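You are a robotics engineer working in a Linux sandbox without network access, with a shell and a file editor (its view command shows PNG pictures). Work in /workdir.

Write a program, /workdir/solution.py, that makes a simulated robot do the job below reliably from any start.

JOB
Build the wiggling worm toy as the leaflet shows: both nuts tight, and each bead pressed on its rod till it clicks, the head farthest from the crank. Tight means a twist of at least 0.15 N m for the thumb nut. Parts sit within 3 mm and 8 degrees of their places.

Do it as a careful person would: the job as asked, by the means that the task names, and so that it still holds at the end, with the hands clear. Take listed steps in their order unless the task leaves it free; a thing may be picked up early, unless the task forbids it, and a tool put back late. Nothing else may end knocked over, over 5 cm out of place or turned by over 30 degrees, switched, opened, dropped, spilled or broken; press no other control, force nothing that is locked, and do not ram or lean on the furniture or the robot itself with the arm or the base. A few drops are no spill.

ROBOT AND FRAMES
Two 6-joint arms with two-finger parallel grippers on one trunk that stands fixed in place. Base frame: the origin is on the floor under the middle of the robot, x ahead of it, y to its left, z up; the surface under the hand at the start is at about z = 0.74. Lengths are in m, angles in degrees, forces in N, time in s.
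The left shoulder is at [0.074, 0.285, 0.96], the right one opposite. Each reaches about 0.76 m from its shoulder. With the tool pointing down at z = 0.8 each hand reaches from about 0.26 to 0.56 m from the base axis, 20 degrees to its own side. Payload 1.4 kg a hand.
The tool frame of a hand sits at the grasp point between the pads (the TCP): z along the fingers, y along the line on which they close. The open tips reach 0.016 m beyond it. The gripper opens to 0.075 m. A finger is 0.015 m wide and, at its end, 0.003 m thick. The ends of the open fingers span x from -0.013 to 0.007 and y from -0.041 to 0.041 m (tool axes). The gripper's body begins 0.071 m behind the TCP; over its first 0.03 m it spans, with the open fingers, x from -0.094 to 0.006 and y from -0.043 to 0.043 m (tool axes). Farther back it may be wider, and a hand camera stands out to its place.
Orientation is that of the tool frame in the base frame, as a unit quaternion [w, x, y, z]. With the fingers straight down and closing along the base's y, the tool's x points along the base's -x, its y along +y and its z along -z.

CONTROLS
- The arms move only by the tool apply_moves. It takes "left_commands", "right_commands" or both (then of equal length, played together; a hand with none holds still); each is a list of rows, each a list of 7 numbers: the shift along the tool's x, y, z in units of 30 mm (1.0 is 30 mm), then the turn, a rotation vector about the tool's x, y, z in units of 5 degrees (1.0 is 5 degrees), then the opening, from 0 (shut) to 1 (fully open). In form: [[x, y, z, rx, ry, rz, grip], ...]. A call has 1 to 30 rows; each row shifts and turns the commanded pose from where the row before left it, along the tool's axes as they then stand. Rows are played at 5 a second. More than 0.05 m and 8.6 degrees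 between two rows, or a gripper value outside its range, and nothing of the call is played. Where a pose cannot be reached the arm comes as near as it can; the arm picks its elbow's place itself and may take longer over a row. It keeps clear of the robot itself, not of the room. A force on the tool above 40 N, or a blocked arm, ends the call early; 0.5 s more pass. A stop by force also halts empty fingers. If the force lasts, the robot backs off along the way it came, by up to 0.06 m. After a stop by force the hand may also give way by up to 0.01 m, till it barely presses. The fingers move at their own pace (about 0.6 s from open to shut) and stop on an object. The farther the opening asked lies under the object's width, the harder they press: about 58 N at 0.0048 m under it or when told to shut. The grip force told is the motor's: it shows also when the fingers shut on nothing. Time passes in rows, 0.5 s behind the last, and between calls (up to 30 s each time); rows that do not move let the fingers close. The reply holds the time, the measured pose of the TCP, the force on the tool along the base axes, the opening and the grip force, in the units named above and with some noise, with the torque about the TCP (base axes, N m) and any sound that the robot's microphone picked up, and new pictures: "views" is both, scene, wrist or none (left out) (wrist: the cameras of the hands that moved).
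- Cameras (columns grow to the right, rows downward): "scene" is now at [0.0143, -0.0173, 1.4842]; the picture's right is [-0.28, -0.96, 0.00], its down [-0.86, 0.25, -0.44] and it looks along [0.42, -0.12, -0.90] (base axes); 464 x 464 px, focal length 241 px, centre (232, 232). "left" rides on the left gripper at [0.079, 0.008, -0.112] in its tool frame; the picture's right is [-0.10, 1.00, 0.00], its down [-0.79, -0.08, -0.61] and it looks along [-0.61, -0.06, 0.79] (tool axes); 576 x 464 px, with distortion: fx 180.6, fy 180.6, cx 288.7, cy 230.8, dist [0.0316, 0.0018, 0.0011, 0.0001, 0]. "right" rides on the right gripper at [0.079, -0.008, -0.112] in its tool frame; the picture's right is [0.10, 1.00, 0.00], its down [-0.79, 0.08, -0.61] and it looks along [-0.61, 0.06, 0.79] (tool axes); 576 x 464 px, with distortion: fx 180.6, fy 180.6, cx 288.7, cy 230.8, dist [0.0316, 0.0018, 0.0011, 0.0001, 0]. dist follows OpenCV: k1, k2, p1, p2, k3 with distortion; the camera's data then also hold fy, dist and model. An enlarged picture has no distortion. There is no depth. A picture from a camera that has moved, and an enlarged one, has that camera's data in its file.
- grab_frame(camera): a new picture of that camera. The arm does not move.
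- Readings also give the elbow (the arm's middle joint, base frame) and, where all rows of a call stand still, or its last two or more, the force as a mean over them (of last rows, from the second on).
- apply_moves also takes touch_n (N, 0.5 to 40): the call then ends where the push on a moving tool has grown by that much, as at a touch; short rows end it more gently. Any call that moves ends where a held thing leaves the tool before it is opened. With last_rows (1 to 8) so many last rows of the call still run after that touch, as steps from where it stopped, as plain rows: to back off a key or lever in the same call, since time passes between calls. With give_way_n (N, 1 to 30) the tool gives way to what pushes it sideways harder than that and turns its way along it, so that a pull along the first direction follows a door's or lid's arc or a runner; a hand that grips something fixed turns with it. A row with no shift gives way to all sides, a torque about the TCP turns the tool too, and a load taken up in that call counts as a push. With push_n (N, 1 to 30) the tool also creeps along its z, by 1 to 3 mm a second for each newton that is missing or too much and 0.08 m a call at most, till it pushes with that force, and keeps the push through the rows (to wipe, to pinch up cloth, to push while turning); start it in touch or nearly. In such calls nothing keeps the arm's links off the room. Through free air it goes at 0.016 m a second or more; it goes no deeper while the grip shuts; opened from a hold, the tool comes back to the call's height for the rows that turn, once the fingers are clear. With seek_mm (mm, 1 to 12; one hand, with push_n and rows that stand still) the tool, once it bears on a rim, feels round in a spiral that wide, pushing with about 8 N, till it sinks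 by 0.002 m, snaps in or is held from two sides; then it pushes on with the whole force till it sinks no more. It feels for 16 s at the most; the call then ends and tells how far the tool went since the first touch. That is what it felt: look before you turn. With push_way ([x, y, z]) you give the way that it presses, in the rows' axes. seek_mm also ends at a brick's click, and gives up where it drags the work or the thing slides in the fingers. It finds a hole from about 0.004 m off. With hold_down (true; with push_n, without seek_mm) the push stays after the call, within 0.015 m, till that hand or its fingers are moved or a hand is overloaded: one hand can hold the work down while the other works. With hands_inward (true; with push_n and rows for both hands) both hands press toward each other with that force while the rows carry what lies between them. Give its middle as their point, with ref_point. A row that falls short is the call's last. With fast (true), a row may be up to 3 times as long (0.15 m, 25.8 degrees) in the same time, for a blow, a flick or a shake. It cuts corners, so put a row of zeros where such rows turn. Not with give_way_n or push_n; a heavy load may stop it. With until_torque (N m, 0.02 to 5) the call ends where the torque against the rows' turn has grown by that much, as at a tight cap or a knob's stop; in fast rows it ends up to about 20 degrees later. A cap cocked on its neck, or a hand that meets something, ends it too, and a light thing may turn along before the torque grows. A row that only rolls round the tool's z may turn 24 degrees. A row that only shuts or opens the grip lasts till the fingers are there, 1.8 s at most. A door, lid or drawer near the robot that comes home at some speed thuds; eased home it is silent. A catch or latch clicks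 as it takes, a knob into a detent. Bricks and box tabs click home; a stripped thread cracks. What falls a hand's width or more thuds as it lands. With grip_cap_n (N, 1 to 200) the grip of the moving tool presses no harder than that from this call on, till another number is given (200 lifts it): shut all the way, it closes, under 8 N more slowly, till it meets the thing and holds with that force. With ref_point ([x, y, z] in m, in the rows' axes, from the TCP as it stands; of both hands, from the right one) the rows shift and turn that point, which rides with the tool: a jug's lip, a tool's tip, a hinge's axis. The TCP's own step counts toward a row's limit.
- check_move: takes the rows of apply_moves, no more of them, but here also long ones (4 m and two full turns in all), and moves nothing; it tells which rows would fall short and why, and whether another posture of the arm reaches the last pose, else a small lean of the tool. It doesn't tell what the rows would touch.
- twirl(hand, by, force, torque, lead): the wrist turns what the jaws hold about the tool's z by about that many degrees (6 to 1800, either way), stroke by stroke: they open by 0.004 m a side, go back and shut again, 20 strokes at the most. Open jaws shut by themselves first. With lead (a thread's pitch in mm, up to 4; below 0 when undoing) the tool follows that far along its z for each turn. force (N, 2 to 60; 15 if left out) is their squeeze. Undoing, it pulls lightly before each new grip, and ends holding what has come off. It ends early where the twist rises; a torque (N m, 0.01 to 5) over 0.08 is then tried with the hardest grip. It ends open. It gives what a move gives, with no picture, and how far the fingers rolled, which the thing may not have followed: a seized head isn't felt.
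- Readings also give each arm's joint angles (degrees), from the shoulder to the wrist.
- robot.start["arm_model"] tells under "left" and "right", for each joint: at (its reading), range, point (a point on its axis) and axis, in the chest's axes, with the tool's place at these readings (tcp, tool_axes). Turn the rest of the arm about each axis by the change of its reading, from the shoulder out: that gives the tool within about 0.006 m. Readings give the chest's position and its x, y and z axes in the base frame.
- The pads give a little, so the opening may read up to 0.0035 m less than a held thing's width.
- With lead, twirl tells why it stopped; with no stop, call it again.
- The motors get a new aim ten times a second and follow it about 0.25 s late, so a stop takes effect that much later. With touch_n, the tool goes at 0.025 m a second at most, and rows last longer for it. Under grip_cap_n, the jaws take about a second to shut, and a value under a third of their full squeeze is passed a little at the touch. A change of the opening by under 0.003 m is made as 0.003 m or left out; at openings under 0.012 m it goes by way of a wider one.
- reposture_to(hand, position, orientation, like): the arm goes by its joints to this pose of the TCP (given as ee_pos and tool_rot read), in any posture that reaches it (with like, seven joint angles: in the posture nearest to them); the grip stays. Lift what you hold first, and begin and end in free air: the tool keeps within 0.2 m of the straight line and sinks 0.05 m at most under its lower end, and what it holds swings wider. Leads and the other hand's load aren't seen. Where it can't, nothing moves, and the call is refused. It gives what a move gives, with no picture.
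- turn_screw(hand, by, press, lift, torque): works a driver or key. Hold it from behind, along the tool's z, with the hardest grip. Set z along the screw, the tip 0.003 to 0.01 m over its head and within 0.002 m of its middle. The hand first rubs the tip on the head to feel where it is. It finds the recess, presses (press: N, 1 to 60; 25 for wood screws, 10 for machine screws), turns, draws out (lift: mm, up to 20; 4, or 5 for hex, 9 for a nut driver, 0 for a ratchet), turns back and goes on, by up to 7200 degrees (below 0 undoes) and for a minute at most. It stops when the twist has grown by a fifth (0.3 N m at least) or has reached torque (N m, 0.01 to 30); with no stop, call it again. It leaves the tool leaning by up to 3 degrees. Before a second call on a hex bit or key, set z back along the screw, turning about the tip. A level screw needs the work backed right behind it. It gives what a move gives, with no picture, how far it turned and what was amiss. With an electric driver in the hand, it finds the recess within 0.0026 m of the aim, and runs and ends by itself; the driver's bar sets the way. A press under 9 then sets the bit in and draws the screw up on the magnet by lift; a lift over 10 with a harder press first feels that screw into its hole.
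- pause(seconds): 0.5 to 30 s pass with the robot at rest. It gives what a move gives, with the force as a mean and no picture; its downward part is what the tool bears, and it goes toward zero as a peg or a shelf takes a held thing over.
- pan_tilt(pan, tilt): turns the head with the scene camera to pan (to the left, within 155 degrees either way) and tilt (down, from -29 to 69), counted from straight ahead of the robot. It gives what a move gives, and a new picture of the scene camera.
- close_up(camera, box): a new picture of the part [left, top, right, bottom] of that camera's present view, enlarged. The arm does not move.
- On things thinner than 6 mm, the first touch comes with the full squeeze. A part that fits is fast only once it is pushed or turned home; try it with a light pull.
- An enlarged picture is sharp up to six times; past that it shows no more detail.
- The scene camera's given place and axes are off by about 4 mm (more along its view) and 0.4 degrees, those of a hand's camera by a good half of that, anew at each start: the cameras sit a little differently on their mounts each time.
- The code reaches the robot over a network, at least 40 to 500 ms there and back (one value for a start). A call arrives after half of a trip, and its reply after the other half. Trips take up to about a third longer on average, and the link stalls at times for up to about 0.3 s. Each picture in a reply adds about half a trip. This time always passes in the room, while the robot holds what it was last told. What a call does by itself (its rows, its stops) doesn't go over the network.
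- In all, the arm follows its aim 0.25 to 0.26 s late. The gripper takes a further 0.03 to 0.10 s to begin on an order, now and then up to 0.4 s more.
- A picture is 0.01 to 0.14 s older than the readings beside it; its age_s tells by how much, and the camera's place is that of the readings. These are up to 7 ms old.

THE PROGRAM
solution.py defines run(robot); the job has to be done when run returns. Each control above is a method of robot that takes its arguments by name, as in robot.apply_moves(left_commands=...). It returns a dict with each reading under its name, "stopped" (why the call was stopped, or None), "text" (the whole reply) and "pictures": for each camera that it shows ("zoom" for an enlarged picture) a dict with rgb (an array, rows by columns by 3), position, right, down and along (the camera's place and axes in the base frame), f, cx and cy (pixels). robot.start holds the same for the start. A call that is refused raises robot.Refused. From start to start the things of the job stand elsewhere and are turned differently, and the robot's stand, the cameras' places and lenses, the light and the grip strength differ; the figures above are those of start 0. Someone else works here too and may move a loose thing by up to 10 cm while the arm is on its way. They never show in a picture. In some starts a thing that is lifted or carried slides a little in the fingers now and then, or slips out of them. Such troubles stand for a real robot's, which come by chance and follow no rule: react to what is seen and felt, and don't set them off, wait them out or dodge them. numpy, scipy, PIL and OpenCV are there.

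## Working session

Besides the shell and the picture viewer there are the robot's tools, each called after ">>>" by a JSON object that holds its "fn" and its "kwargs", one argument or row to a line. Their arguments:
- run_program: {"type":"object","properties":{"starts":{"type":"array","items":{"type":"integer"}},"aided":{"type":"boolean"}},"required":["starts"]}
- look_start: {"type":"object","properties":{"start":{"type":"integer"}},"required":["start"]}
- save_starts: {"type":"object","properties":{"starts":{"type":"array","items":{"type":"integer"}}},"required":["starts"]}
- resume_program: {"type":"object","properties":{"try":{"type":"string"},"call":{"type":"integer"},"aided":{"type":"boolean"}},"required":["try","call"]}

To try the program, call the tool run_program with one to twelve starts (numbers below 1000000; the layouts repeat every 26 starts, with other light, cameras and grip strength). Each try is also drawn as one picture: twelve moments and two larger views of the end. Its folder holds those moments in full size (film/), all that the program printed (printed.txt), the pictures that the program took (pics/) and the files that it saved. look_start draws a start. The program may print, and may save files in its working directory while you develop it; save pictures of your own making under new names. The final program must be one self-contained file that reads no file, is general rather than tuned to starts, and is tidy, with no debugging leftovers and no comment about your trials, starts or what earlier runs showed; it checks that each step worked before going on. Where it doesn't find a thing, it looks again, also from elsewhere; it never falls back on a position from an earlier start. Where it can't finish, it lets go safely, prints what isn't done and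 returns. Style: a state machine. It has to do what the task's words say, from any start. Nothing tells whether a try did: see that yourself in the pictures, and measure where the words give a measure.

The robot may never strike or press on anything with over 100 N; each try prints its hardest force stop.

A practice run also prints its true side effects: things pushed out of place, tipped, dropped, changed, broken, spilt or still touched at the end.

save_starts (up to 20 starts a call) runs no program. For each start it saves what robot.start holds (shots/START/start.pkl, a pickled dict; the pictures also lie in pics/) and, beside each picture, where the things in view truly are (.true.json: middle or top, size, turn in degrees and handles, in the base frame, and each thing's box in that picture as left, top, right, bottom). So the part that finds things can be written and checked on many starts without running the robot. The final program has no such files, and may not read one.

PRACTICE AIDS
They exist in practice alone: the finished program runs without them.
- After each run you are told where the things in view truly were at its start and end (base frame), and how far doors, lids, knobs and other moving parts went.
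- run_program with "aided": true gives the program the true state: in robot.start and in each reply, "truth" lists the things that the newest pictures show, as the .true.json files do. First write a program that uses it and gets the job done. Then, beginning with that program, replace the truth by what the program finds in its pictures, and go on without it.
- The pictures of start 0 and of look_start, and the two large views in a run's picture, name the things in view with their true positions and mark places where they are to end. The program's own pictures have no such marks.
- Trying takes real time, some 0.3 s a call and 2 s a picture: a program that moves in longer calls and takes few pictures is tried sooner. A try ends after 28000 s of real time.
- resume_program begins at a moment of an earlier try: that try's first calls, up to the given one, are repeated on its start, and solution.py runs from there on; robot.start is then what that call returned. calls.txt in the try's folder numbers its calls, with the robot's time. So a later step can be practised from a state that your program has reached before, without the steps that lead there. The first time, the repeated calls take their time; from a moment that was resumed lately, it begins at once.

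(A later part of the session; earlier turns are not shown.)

>>> {"fn": "run_program", "kwargs": {
  "starts": [96,87,79,95,80,92,3,7,11],
  "aided": true
}}

```text
start 96: the program ran to its end; ended at 927 s after 613 calls; force stops 0; side effects: none; picture: runs/029_start96/film.png
truly, at the start (base frame, m): guide bar middle [0.415, -0.013, 0.758], turned -90.0 degrees; grass card middle [0.66, -0.013, 0.773], turned -90.0 degrees; push rod middle [0.47, 0.254, 0.791], turned -90.0 degrees; push rod middle [0.52, 0.254, 0.791], turned -90.0 degrees; push rod middle [0.57, 0.254, 0.791], turned -90.0 degrees; push rod middle [0.62, 0.254, 0.791], turned -90.0 degrees; push rod middle [0.47, 0.206, 0.791], turned -90.0 degrees; push rod middle [0.52, 0.206, 0.791], turned -90.0 degrees; push rod middle [0.57, 0.206, 0.791], turned -90.0 degrees; push rod middle [0.62, 0.206, 0.791], turned -90.0 degrees; thumb nut middle [0.352, 0.052, 0.746], turned -23.0 degrees; thumb nut middle [0.36, -0.098, 0.753], turned 34.0 degrees; head bead middle [0.548, -0.394, 0.753], turned 140.0 degrees; body bead middle [0.417, -0.212, 0.762], turned 149.0 degrees; body bead middle [0.63, -0.313, 0.762], turned -90.0 degrees; body bead middle [0.481, -0.198, 0.762], turned -126.0 degrees
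truly, at the end (base frame, m): guide bar middle [0.548, -0.014, 0.832], turned -94.0 degrees; grass card middle [0.516, -0.01, 0.784], turned -94.0 degrees; push rod middle [0.57, 0.254, 0.791], turned -90.0 degrees; push rod middle [0.62, 0.254, 0.791], turned -90.0 degrees; push rod middle [0.539, -0.119, 0.854], turned -110.0 degrees; push rod middle [0.52, 0.206, 0.791], turned -90.0 degrees; push rod middle [0.57, 0.206, 0.791], turned -90.0 degrees; push rod middle [0.62, 0.206, 0.791], turned -90.0 degrees; thumb nut middle [0.537, -0.159, 0.847], turned -53.0 degrees; thumb nut middle [0.559, 0.133, 0.847], turned 113.0 degrees; head bead middle [0.548, -0.394, 0.753], turned 140.0 degrees; body bead middle [0.417, -0.212, 0.762], turned 149.0 degrees; body bead middle [0.63, -0.313, 0.762], turned -90.0 degrees; body bead middle [0.481, -0.198, 0.762], turned -126.0 degrees; body bead middle [0.477, -0.359, 0.753], turned -8.0 degrees; body bead middle [0.656, -0.27, 0.762], turned -175.0 degrees
take: the fingers missed the part
take: something is in the fingers' way
take: something is in the fingers' way
take: something is in the fingers' way
take: the fingers missed the part
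Not done: push rod 7, push rod 6, push rod 5, push rod 4, push rod 3, push rod 2, push rod 1, grey bead on rod 2, grey bead on rod 4, grey bead on rod 6, grey bead on rod 8, blue bead on rod 3, blue bead on rod 5, blue bead on rod 7, head on rod 1

start 87: the program ran to its end; ended at 1016 s after 705 calls; force stops 0; side effects: none; picture: runs/029_start87/film.png
truly, at the start (base frame, m): guide bar middle [0.415, -0.063, 0.758], turned -90.0 degrees; grass card middle [0.66, -0.063, 0.773], turned -90.0 degrees; push rod middle [0.47, 0.204, 0.791], turned -90.0 degrees; push rod middle [0.52, 0.204, 0.791], turned -90.0 degrees; push rod middle [0.57, 0.204, 0.791], turned -90.0 degrees; push rod middle [0.62, 0.204, 0.791], turned -90.0 degrees; push rod middle [0.47, 0.156, 0.791], turned -90.0 degrees; push rod middle [0.52, 0.156, 0.791], turned -90.0 degrees; push rod middle [0.57, 0.156, 0.791], turned -90.0 degrees; thumb nut middle [0.48, -0.048, 0.755], turned -168.0 degrees; thumb nut middle [0.357, -0.084, 0.752], turned -154.0 degrees; head bead middle [0.561, -0.465, 0.753], turned 171.0 degrees; body bead middle [0.63, -0.363, 0.762], turned -90.0 degrees; body bead middle [0.352, -0.231, 0.753], turned 53.0 degrees; body bead middle [0.442, -0.408, 0.754], turned 110.0 degrees; body bead middle [0.474, -0.193, 0.762], turned -169.0 degrees
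truly, at the end (base frame, m): guide bar middle [0.555, -0.062, 0.832], turned -98.0 degrees; grass card middle [0.524, -0.057, 0.784], turned -98.0 degrees; push rod middle [0.469, 0.204, 0.791], turned -90.0 degrees; push rod middle [0.519, 0.204, 0.791], turned -90.0 degrees; push rod middle [0.569, 0.204, 0.791], turned -90.0 degrees; push rod middle [0.619, 0.204, 0.791], turned -90.0 degrees; push rod middle [0.539, -0.166, 0.854], turned -113.0 degrees; push rod middle [0.519, 0.156, 0.791], turned -90.0 degrees; push rod middle [0.569, 0.156, 0.791], turned -90.0 degrees; push rod middle [0.619, 0.156, 0.791], turned -90.0 degrees; thumb nut middle [0.574, 0.084, 0.847], turned 76.0 degrees; thumb nut middle [0.536, -0.206, 0.847], turned 81.0 degrees; head bead middle [0.561, -0.465, 0.753], turned 171.0 degrees; body bead middle [0.461, -0.331, 0.762], turned -93.0 degrees; body bead middle [0.629, -0.363, 0.762], turned -90.0 degrees; body bead middle [0.35, -0.231, 0.753], turned 54.0 degrees
take: the fingers missed the part
Not done: push rod 7, push rod 6, push rod 5, push rod 4, push rod 3, push rod 2, push rod 1, grey bead on rod 2, grey bead on rod 4, grey bead on rod 6, grey bead on rod 8, blue bead on rod 3, blue bead on rod 5, blue bead on rod 7, head on rod 1

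start 79: the program ran to its end; ended at 939 s after 557 calls; force stops 0; side effects: none; picture: runs/029_start79/film.png
truly, at the start (base frame, m): guide bar middle [0.364, -0.057, 0.758], turned 88.0 degrees; grass card middle [0.61, -0.113, 0.773], turned -90.0 degrees; push rod middle [0.42, 0.154, 0.791], turned -90.0 degrees; push rod middle [0.47, 0.154, 0.791], turned -90.0 degrees; push rod middle [0.52, 0.154, 0.791], turned -90.0 degrees; push rod middle [0.57, 0.154, 0.791], turned -90.0 degrees; push rod middle [0.42, 0.106, 0.791], turned -90.0 degrees; push rod middle [0.47, 0.106, 0.791], turned -90.0 degrees; push rod middle [0.52, 0.106, 0.791], turned -90.0 degrees; push rod middle [0.57, 0.106, 0.791], turned -90.0 degrees; thumb nut middle [0.428, -0.23, 0.755], turned -89.0 degrees; thumb nut middle [0.307, -0.227, 0.752], turned -8.0 degrees; head bead middle [0.607, -0.423, 0.762], turned 87.0 degrees; body bead middle [0.421, -0.121, 0.762], turned -6.0 degrees; body bead middle [0.668, -0.415, 0.762], turned -148.0 degrees; body bead middle [0.406, -0.303, 0.762], turned -75.0 degrees
truly, at the end (base frame, m): guide bar middle [0.495, -0.104, 0.832], turned 76.0 degrees; grass card middle [0.464, -0.096, 0.784], turned -103.0 degrees; push rod middle [0.407, 0.152, 0.791], turned -90.0 degrees; push rod middle [0.457, 0.152, 0.791], turned -90.0 degrees; push rod middle [0.507, 0.151, 0.791], turned -90.0 degrees; push rod middle [0.557, 0.151, 0.791], turned -90.0 degrees; push rod middle [0.469, -0.207, 0.854], turned -119.0 degrees; push rod middle [0.457, 0.104, 0.791], turned -90.0 degrees; push rod middle [0.507, 0.103, 0.791], turned -90.0 degrees; push rod middle [0.557, 0.103, 0.791], turned -90.0 degrees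; thumb nut middle [0.528, 0.038, 0.847], turned -94.0 degrees; thumb nut middle [0.461, -0.246, 0.847], turned -88.0 degrees; head bead middle [0.594, -0.426, 0.762], turned 86.0 degrees; body bead middle [0.41, -0.123, 0.762], turned -7.0 degrees; body bead middle [0.655, -0.418, 0.762], turned -148.0 degrees; body bead middle [0.394, -0.305, 0.762], turned -75.0 degrees
insert: the right arm can't get where it has to
Not done: push rod 7, push rod 6, push rod 5, push rod 4, push rod 3, push rod 2, push rod 1, grey bead on rod 2, grey bead on rod 4, grey bead on rod 6, grey bead on rod 8, blue bead on rod 3, blue bead on rod 5, blue bead on rod 7, head on rod 1

start 95: the program ran to its end; ended at 1043 s after 697 calls; force stops 0; side effects: none; picture: runs/029_start95/film.png
truly, at the start (base frame, m): guide bar middle [0.365, -0.063, 0.758], turned -90.0 degrees; grass card middle [0.61, -0.063, 0.773], turned -90.0 degrees; push rod middle [0.42, 0.204, 0.791], turned -90.0 degrees; push rod middle [0.47, 0.204, 0.791], turned -90.0 degrees; push rod middle [0.52, 0.204, 0.791], turned -90.0 degrees; push rod middle [0.57, 0.204, 0.791], turned -90.0 degrees; push rod middle [0.42, 0.156, 0.791], turned -90.0 degrees; push rod middle [0.47, 0.156, 0.791], turned -90.0 degrees; push rod middle [0.52, 0.156, 0.791], turned -90.0 degrees; push rod middle [0.57, 0.156, 0.791], turned -90.0 degrees; thumb nut middle [0.419, 0.04, 0.755], turned -108.0 degrees; thumb nut middle [0.41, -0.206, 0.755], turned 5.0 degrees; head bead middle [0.457, -0.409, 0.753], turned -133.0 degrees; body bead middle [0.324, -0.26, 0.762], turned 131.0 degrees; body bead middle [0.58, -0.363, 0.762], turned -90.0 degrees; body bead middle [0.483, -0.256, 0.762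], turned 172.0 degrees
truly, at the end (base frame, m): guide bar middle [0.501, -0.064, 0.832], turned -99.0 degrees; grass card middle [0.469, -0.059, 0.784], turned -99.0 degrees; push rod middle [0.417, 0.203, 0.791], turned -90.0 degrees; push rod middle [0.467, 0.203, 0.791], turned -90.0 degrees; push rod middle [0.517, 0.202, 0.791], turned -90.0 degrees; push rod middle [0.567, 0.202, 0.791], turned -90.0 degrees; push rod middle [0.484, -0.168, 0.854], turned -114.0 degrees; push rod middle [0.467, 0.155, 0.791], turned -90.0 degrees; push rod middle [0.517, 0.154, 0.791], turned -90.0 degrees; push rod middle [0.567, 0.154, 0.791], turned -90.0 degrees; thumb nut middle [0.523, 0.081, 0.847], turned 132.0 degrees; thumb nut middle [0.48, -0.208, 0.847], turned -104.0 degrees; head bead middle [0.457, -0.41, 0.753], turned -132.0 degrees; body bead middle [0.318, -0.26, 0.762], turned 131.0 degrees; body bead middle [0.574, -0.365, 0.762], turned -90.0 degrees; body bead middle [0.477, -0.257, 0.762], turned 171.0 degrees
Not done: push rod 7, push rod 6, push rod 5, push rod 4, push rod 3, push rod 2, push rod 1, grey bead on rod 2, grey bead on rod 4, grey bead on rod 6, grey bead on rod 8, blue bead on rod 3, blue bead on rod 5, blue bead on rod 7, head on rod 1

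start 80: the program ran to its end; ended at 915 s after 572 calls; force stops 0; side effects: none; picture: runs/029_start80/film.png
truly, at the start (base frame, m): guide bar middle [0.315, -0.063, 0.758], turned -90.0 degrees; grass card middle [0.56, -0.063, 0.773], turned -90.0 degrees; push rod middle [0.37, 0.204, 0.791], turned -90.0 degrees; push rod middle [0.42, 0.204, 0.791], turned -90.0 degrees; push rod middle [0.47, 0.204, 0.791], turned -90.0 degrees; push rod middle [0.52, 0.204, 0.791], turned -90.0 degrees; push rod middle [0.37, 0.156, 0.791], turned -90.0 degrees; push rod middle [0.42, 0.156, 0.791], turned -90.0 degrees; push rod middle [0.47, 0.156, 0.791], turned -90.0 degrees; push rod middle [0.52, 0.156, 0.791], turned -90.0 degrees; thumb nut middle [0.257, 0.048, 0.752], turned -163.0 degrees; thumb nut middle [0.252, -0.164, 0.746], turned 134.0 degrees; head bead middle [0.575, -0.445, 0.753], turned -39.0 degrees; body bead middle [0.279, -0.302, 0.762], turned 29.0 degrees; body bead middle [0.53, -0.363, 0.762], turned -90.0 degrees; body bead middle [0.363, -0.223, 0.762], turned -81.0 degrees
truly, at the end (base frame, m): guide bar middle [0.453, -0.061, 0.832], turned -97.0 degrees; grass card middle [0.42, -0.057, 0.784], turned -97.0 degrees; push rod middle [0.37, 0.204, 0.791], turned -90.0 degrees; push rod middle [0.42, 0.204, 0.791], turned -90.0 degrees; push rod middle [0.52, 0.204, 0.791], turned -90.0 degrees; push rod middle [0.439, -0.165, 0.854], turned -127.0 degrees; push rod middle [0.42, 0.156, 0.791], turned -90.0 degrees; push rod middle [0.47, 0.156, 0.791], turned -90.0 degrees; push rod middle [0.52, 0.156, 0.791], turned -90.0 degrees; thumb nut middle [0.47, 0.084, 0.847], turned 55.0 degrees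; thumb nut middle [0.434, -0.206, 0.847], turned 51.0 degrees; head bead middle [0.575, -0.445, 0.753], turned -39.0 degrees; body bead middle [0.279, -0.302, 0.762], turned 29.0 degrees; body bead middle [0.53, -0.363, 0.762], turned -90.0 degrees; body bead middle [0.363, -0.223, 0.762], turned -81.0 degrees; body bead middle [0.335, -0.363, 0.762], turned -90.0 degrees
Not done: push rod 7, push rod 6, push rod 5, push rod 4, push rod 3, push rod 2, push rod 1, grey bead on rod 2, grey bead on rod 4, grey bead on rod 6, grey bead on rod 8, blue bead on rod 3, blue bead on rod 5, blue bead on rod 7, head on rod 1

start 92: the program ran to its end; ended at 932 s after 574 calls; force stops 0; side effects: none; picture: runs/029_start92/film.png
truly, at the start (base frame, m): guide bar middle [0.26, -0.009, 0.758], turned 88.0 degrees; grass card middle [0.51, -0.113, 0.773], turned -90.0 degrees; push rod middle [0.32, 0.154, 0.791], turned -90.0 degrees; push rod middle [0.37, 0.154, 0.791], turned -90.0 degrees; push rod middle [0.42, 0.154, 0.791], turned -90.0 degrees; push rod middle [0.47, 0.154, 0.791], turned -90.0 degrees; push rod middle [0.32, 0.106, 0.791], turned -90.0 degrees; push rod middle [0.37, 0.106, 0.791], turned -90.0 degrees; push rod middle [0.42, 0.106, 0.791], turned -90.0 degrees; push rod middle [0.47, 0.106, 0.791], turned -90.0 degrees; thumb nut middle [0.207, -0.235, 0.752], turned 137.0 degrees; thumb nut middle [0.321, -0.297, 0.755], turned -166.0 degrees; head bead middle [0.379, -0.412, 0.762], turned -150.0 degrees; body bead middle [0.389, -0.32, 0.762], turned 60.0 degrees; body bead middle [0.48, -0.413, 0.762], turned -90.0 degrees; body bead middle [0.321, -0.079, 0.762], turned -108.0 degrees
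truly, at the end (base frame, m): guide bar middle [0.411, -0.112, 0.832], turned 86.0 degrees; grass card middle [0.379, -0.11, 0.784], turned -94.0 degrees; push rod middle [0.32, 0.154, 0.791], turned -90.0 degrees; push rod middle [0.37, 0.154, 0.791], turned -90.0 degrees; push rod middle [0.47, 0.154, 0.791], turned -90.0 degrees; push rod middle [0.403, -0.217, 0.854], turned -139.0 degrees; push rod middle [0.37, 0.106, 0.791], turned -90.0 degrees; push rod middle [0.42, 0.106, 0.791], turned -90.0 degrees; push rod middle [0.47, 0.106, 0.791], turned -90.0 degrees; thumb nut middle [0.4, -0.257, 0.847], turned -62.0 degrees; thumb nut middle [0.421, 0.034, 0.847], turned -152.0 degrees; head bead middle [0.379, -0.412, 0.762], turned -150.0 degrees; body bead middle [0.389, -0.32, 0.762], turned 60.0 degrees; body bead middle [0.48, -0.413, 0.762], turned -90.0 degrees; body bead middle [0.321, -0.079, 0.762], turned -108.0 degrees; body bead middle [0.318, -0.436, 0.762], turned -51.0 degrees
Not done: push rod 7, push rod 6, push rod 5, push rod 4, push rod 3, push rod 2, push rod 1, grey bead on rod 2, grey bead on rod 4, grey bead on rod 6, grey bead on rod 8, blue bead on rod 3, blue bead on rod 5, blue bead on rod 7, head on rod 1

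start 3: the program ran to its end; ended at 871 s after 610 calls; force stops 0; side effects: none; picture: runs/029_start3/film.png
truly, at the start (base frame, m): guide bar middle [0.365, -0.113, 0.758], turned -90.0 degrees; grass card middle [0.61, -0.113, 0.773], turned -90.0 degrees; push rod middle [0.42, 0.154, 0.791], turned -90.0 degrees; push rod middle [0.47, 0.154, 0.791], turned -90.0 degrees; push rod middle [0.52, 0.154, 0.791], turned -90.0 degrees; push rod middle [0.57, 0.154, 0.791], turned -90.0 degrees; push rod middle [0.42, 0.106, 0.791], turned -90.0 degrees; push rod middle [0.47, 0.106, 0.791], turned -90.0 degrees; push rod middle [0.52, 0.106, 0.791], turned -90.0 degrees; push rod middle [0.57, 0.106, 0.791], turned -90.0 degrees; thumb nut middle [0.307, -0.144, 0.752], turned 114.0 degrees; thumb nut middle [0.412, -0.302, 0.755], turned -62.0 degrees; head bead middle [0.567, -0.435, 0.762], turned 17.0 degrees; body bead middle [0.35, -0.339, 0.762], turned -157.0 degrees; body bead middle [0.622, -0.413, 0.762], turned -77.0 degrees; body bead middle [0.326, -0.407, 0.762], turned -161.0 degrees
truly, at the end (base frame, m): guide bar middle [0.508, -0.113, 0.832], turned -97.0 degrees; grass card middle [0.476, -0.109, 0.784], turned -97.0 degrees; push rod middle [0.418, 0.154, 0.791], turned -90.0 degrees; push rod middle [0.468, 0.154, 0.791], turned -90.0 degrees; push rod middle [0.518, 0.154, 0.791], turned -90.0 degrees; push rod middle [0.568, 0.154, 0.791], turned -90.0 degrees; push rod middle [0.494, -0.217, 0.854], turned -127.0 degrees; push rod middle [0.468, 0.106, 0.791], turned -90.0 degrees; push rod middle [0.518, 0.106, 0.791], turned -90.0 degrees; push rod middle [0.568, 0.106, 0.791], turned -90.0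 degrees; thumb nut middle [0.49, -0.258, 0.847], turned -28.0 degrees; thumb nut middle [0.525, 0.032, 0.847], turned -111.0 degrees; head bead middle [0.565, -0.435, 0.762], turned 17.0 degrees; body bead middle [0.348, -0.339, 0.762], turned -157.0 degrees; body bead middle [0.62, -0.413, 0.762], turned -77.0 degrees; body bead middle [0.324, -0.407, 0.762], turned -161.0 degrees
Not done: push rod 7, push rod 6, push rod 5, push rod 4, push rod 3, push rod 2, push rod 1, grey bead on rod 2, grey bead on rod 4, grey bead on rod 6, grey bead on rod 8, blue bead on rod 3, blue bead on rod 5, blue bead on rod 7, head on rod 1

start 7: the program ran to its end; ended at 1034 s after 680 calls; force stops 0; side effects: none; picture: runs/029_start7/film.png
truly, at the start (base frame, m): guide bar middle [0.315, -0.013, 0.758], turned -90.0 degrees; grass card middle [0.56, -0.013, 0.773], turned -90.0 degrees; push rod middle [0.37, 0.254, 0.791], turned -90.0 degrees; push rod middle [0.42, 0.254, 0.791], turned -90.0 degrees; push rod middle [0.47, 0.254, 0.791], turned -90.0 degrees; push rod middle [0.52, 0.254, 0.791], turned -90.0 degrees; push rod middle [0.37, 0.206, 0.791], turned -90.0 degrees; push rod middle [0.42, 0.206, 0.791], turned -90.0 degrees; push rod middle [0.47, 0.206, 0.791], turned -90.0 degrees; push rod middle [0.52, 0.206, 0.791], turned -90.0 degrees; thumb nut middle [0.26, -0.038, 0.753], turned 81.0 degrees; thumb nut middle [0.259, 0.01, 0.753], turned 126.0 degrees; head bead middle [0.612, -0.358, 0.754], turned -116.0 degrees; body bead middle [0.36, -0.267, 0.762], turned 64.0 degrees; body bead middle [0.547, -0.316, 0.762], turned -109.0 degrees; body bead middle [0.287, -0.228, 0.762], turned 58.0 degrees
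truly, at the end (base frame, m): guide bar middle [0.445, -0.009, 0.832], turned -95.0 degrees; grass card middle [0.413, -0.006, 0.784], turned -95.0 degrees; push rod middle [0.37, 0.254, 0.791], turned -90.0 degrees; push rod middle [0.42, 0.254, 0.791], turned -90.0 degrees; push rod middle [0.47, 0.254, 0.791], turned -90.0 degrees; push rod middle [0.435, -0.114, 0.854], turned -140.0 degrees; push rod middle [0.37, 0.206, 0.791], turned -90.0 degrees; push rod middle [0.42, 0.206, 0.791], turned -90.0 degrees; push rod middle [0.52, 0.206, 0.791], turned -90.0 degrees; thumb nut middle [0.458, 0.136, 0.847], turned -63.0 degrees; thumb nut middle [0.432, -0.154, 0.847], turned -124.0 degrees; head bead middle [0.612, -0.358, 0.754], turned -116.0 degrees; body bead middle [0.36, -0.267, 0.762], turned 64.0 degrees; body bead middle [0.547, -0.316, 0.762], turned -109.0 degrees; body bead middle [0.287, -0.228, 0.762], turned 58.0 degrees; body bead middle [0.301, -0.402, 0.753], turned 125.0 degrees
take: something is in the fingers' way
Not done: push rod 7, push rod 6, push rod 5, push rod 4, push rod 3, push rod 2, push rod 1, grey bead on rod 2, grey bead on rod 4, grey bead on rod 6, grey bead on rod 8, blue bead on rod 3, blue bead on rod 5, blue bead on rod 7, head on rod 1

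start 11: the program ran to its end; ended at 647 s after 472 calls; force stops 0; side effects: none; picture: runs/029_start11/film.png
truly, at the start (base frame, m): guide bar middle [0.231, 0.019, 0.758], turned -98.0 degrees; grass card middle [0.51, -0.063, 0.773], turned -90.0 degrees; push rod middle [0.32, 0.204, 0.791], turned -90.0 degrees; push rod middle [0.37, 0.204, 0.791], turned -90.0 degrees; push rod middle [0.42, 0.204, 0.791], turned -90.0 degrees; push rod middle [0.47, 0.204, 0.791], turned -90.0 degrees; push rod middle [0.32, 0.156, 0.791], turned -90.0 degrees; push rod middle [0.37, 0.156, 0.791], turned -90.0 degrees; push rod middle [0.42, 0.156, 0.791], turned -90.0 degrees; push rod middle [0.47, 0.156, 0.791], turned -90.0 degrees; thumb nut middle [0.387, -0.252, 0.755], turned -86.0 degrees; thumb nut middle [0.208, -0.219, 0.752], turned 79.0 degrees; head bead middle [0.415, -0.363, 0.762], turned -90.0 degrees; body bead middle [0.234, -0.357, 0.762], turned 15.0 degrees; body bead middle [0.48, -0.363, 0.762], turned -90.0 degrees; body bead middle [0.336, -0.313, 0.762], turned -148.0 degrees
truly, at the end (base frame, m): guide bar middle [0.396, -0.057, 0.832], turned -93.0 degrees; grass card middle [0.363, -0.055, 0.784], turned -93.0 degrees; push rod middle [0.32, 0.204, 0.791], turned -90.0 degrees; push rod middle [0.37, 0.204, 0.791], turned -90.0 degrees; push rod middle [0.42, 0.204, 0.791], turned -90.0 degrees; push rod middle [0.32, 0.156, 0.791], turned -90.0 degrees; push rod middle [0.37, 0.156, 0.791], turned -90.0 degrees; push rod middle [0.47, 0.156, 0.791], turned -90.0 degrees; thumb nut middle [0.387, -0.252, 0.755], turned -86.0 degrees; thumb nut middle [0.403, 0.089, 0.847], turned -111.0 degrees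; head bead middle [0.415, -0.363, 0.762], turned -90.0 degrees; body bead middle [0.234, -0.357, 0.762], turned 15.0 degrees; body bead middle [0.48, -0.363, 0.762], turned -90.0 degrees; body bead middle [0.336, -0.313, 0.762], turned -148.0 degrees; body bead middle [0.442, -0.412, 0.753], turned 71.0 degrees; body bead middle [0.571, -0.332, 0.762], turned 139.0 degrees
Not done: thumb nut 2, push rod 8, push rod 7, push rod 6, push rod 5, push rod 4, push rod 3, push rod 2, push rod 1, grey bead on rod 2, grey bead on rod 4, grey bead on rod 6, grey bead on rod 8, blue bead on rod 3, blue bead on rod 5, blue bead on rod 7, head on rod 1
```

```bash
cd /workdir; ls; ls runs | tail -20
```

```text
exp
pics
runs
shots
solution.py
src
src_025
src_027
src_028
src_old
start0
tools
v
028_start78
028_start79
028_start80
028_start82
028_start84
028_start86
028_start87
028_start92
028_start94
028_start95
028_start96
029_start11
029_start3
029_start7
029_start79
029_start80
029_start87
029_start92
029_start95
029_start96
```

```bash
cd /workdir; cat exp/e29.py; wc -l src/*.py
```

```text
def _card_truth():
    return next(((t["centre"], t.get("tilt"), t.get("yaw")) for t in _LOG["truth"] or [] if "card" in t["name"] and "holder" not in t["name"]), None)


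def _take(self):
    arm, plan, part = self.arm, self.plan, self.part
    if part.kind != "card" or abs(plan.tool.R[2, 1]) < 0.1:
        return _old_take(self)
    grip = arm.grip

    def stepwise(width, force=200):
        if width == 0 and force == 15:
            del arm.grip
            for w in (None, 0.03, 0.024, 0.019, 0.015, 0.012, 0):
                if w is not None and w > arm.width:
                    continue
                if w is not None:
                    grip(w, 15)
                v = arm.zoom(arm.tool @ PAD, 0.08)
                log("   CARD", arm.width * 1e3, arm.reply[arm.side + "_gripper_force"], (arm.tool @ PAD - plan.tool @ PAD) * 1e3, arm.force, _card_truth())
                dbg("cardgrip", v)
        else:
            grip(width, force)
    arm.grip = stepwise
    try:
        return _old_take(self)
    finally:
        arm.__dict__.pop("grip", None)


def _tighten(self):
    arm, bench, stroke, twists = self.arm, self.bench, self.stroke, [0.0, 0.0]
    for _ in range(3):
        arm.look()
        arm.settle(stroke.pose(self.nut_grip(), stroke.high))
        arm.grip(0)
        self.watch_toy()
        yaw, first, p0 = stroke.high, heading(bench.toy), self.nut_grip()
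        arm.push([stroke.pose(self.nut_grip(), yaw)] * 4, 10.0, wait=2)
        while yaw > stroke.low:
            yaw -= 4
            arm.push([stroke.pose(self.nut_grip(), yaw)], 10.0, wait=5)
            twists.append((arm.moment + np.cross(arm.tool.p - self.nut_grip(), arm.force))[2])
            most = np.mean(sorted(twists)[-2:])
            dragged = not bench.track_toy([self.toy_view()]) or wrap(first - heading(bench.toy)) > 1.5
            log("   TW", yaw, twists[-1], wrap(first - heading(bench.toy)), (truth_now(arm, self.nut_grip()) or (0, 0))[1], *((arm.tool @ PAD - self.nut_grip()) * 1e3), *arm.force, *arm.moment[:2], norm(self.nut_grip() - p0) * 1e3, wrap(heading(arm.tool @ stroke.pose(p0, yaw).inv())))
            if most > 1.0 or dragged or "crack" in arm.sounds:
                arm.push([arm.tool] * 4, 0, wait=2)
                self.let_go()
                self.sits(self.part)
                return self.step_done()
        arm.push([arm.tool] * 4, 0, wait=2)
        arm.grip(THICKNESS["nut"] + 0.011)
        self.sits(self.part)
        stroke.sweep(self.nut_grip(), yaw, stroke.high)
    return self.step_done()


_old_take = Job.take
Job.take, Job.tighten = _take, _tighten
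   405 src/arm.py
    66 src/bead.py
   124 src/dev.py
   362 src/find.py
   155 src/fit.py
     7 src/head.py
   663 src/job.py
   164 src/kin.py
   179 src/kit.py
   201 src/plan.py
   190 src/view.py
  2516 total
```

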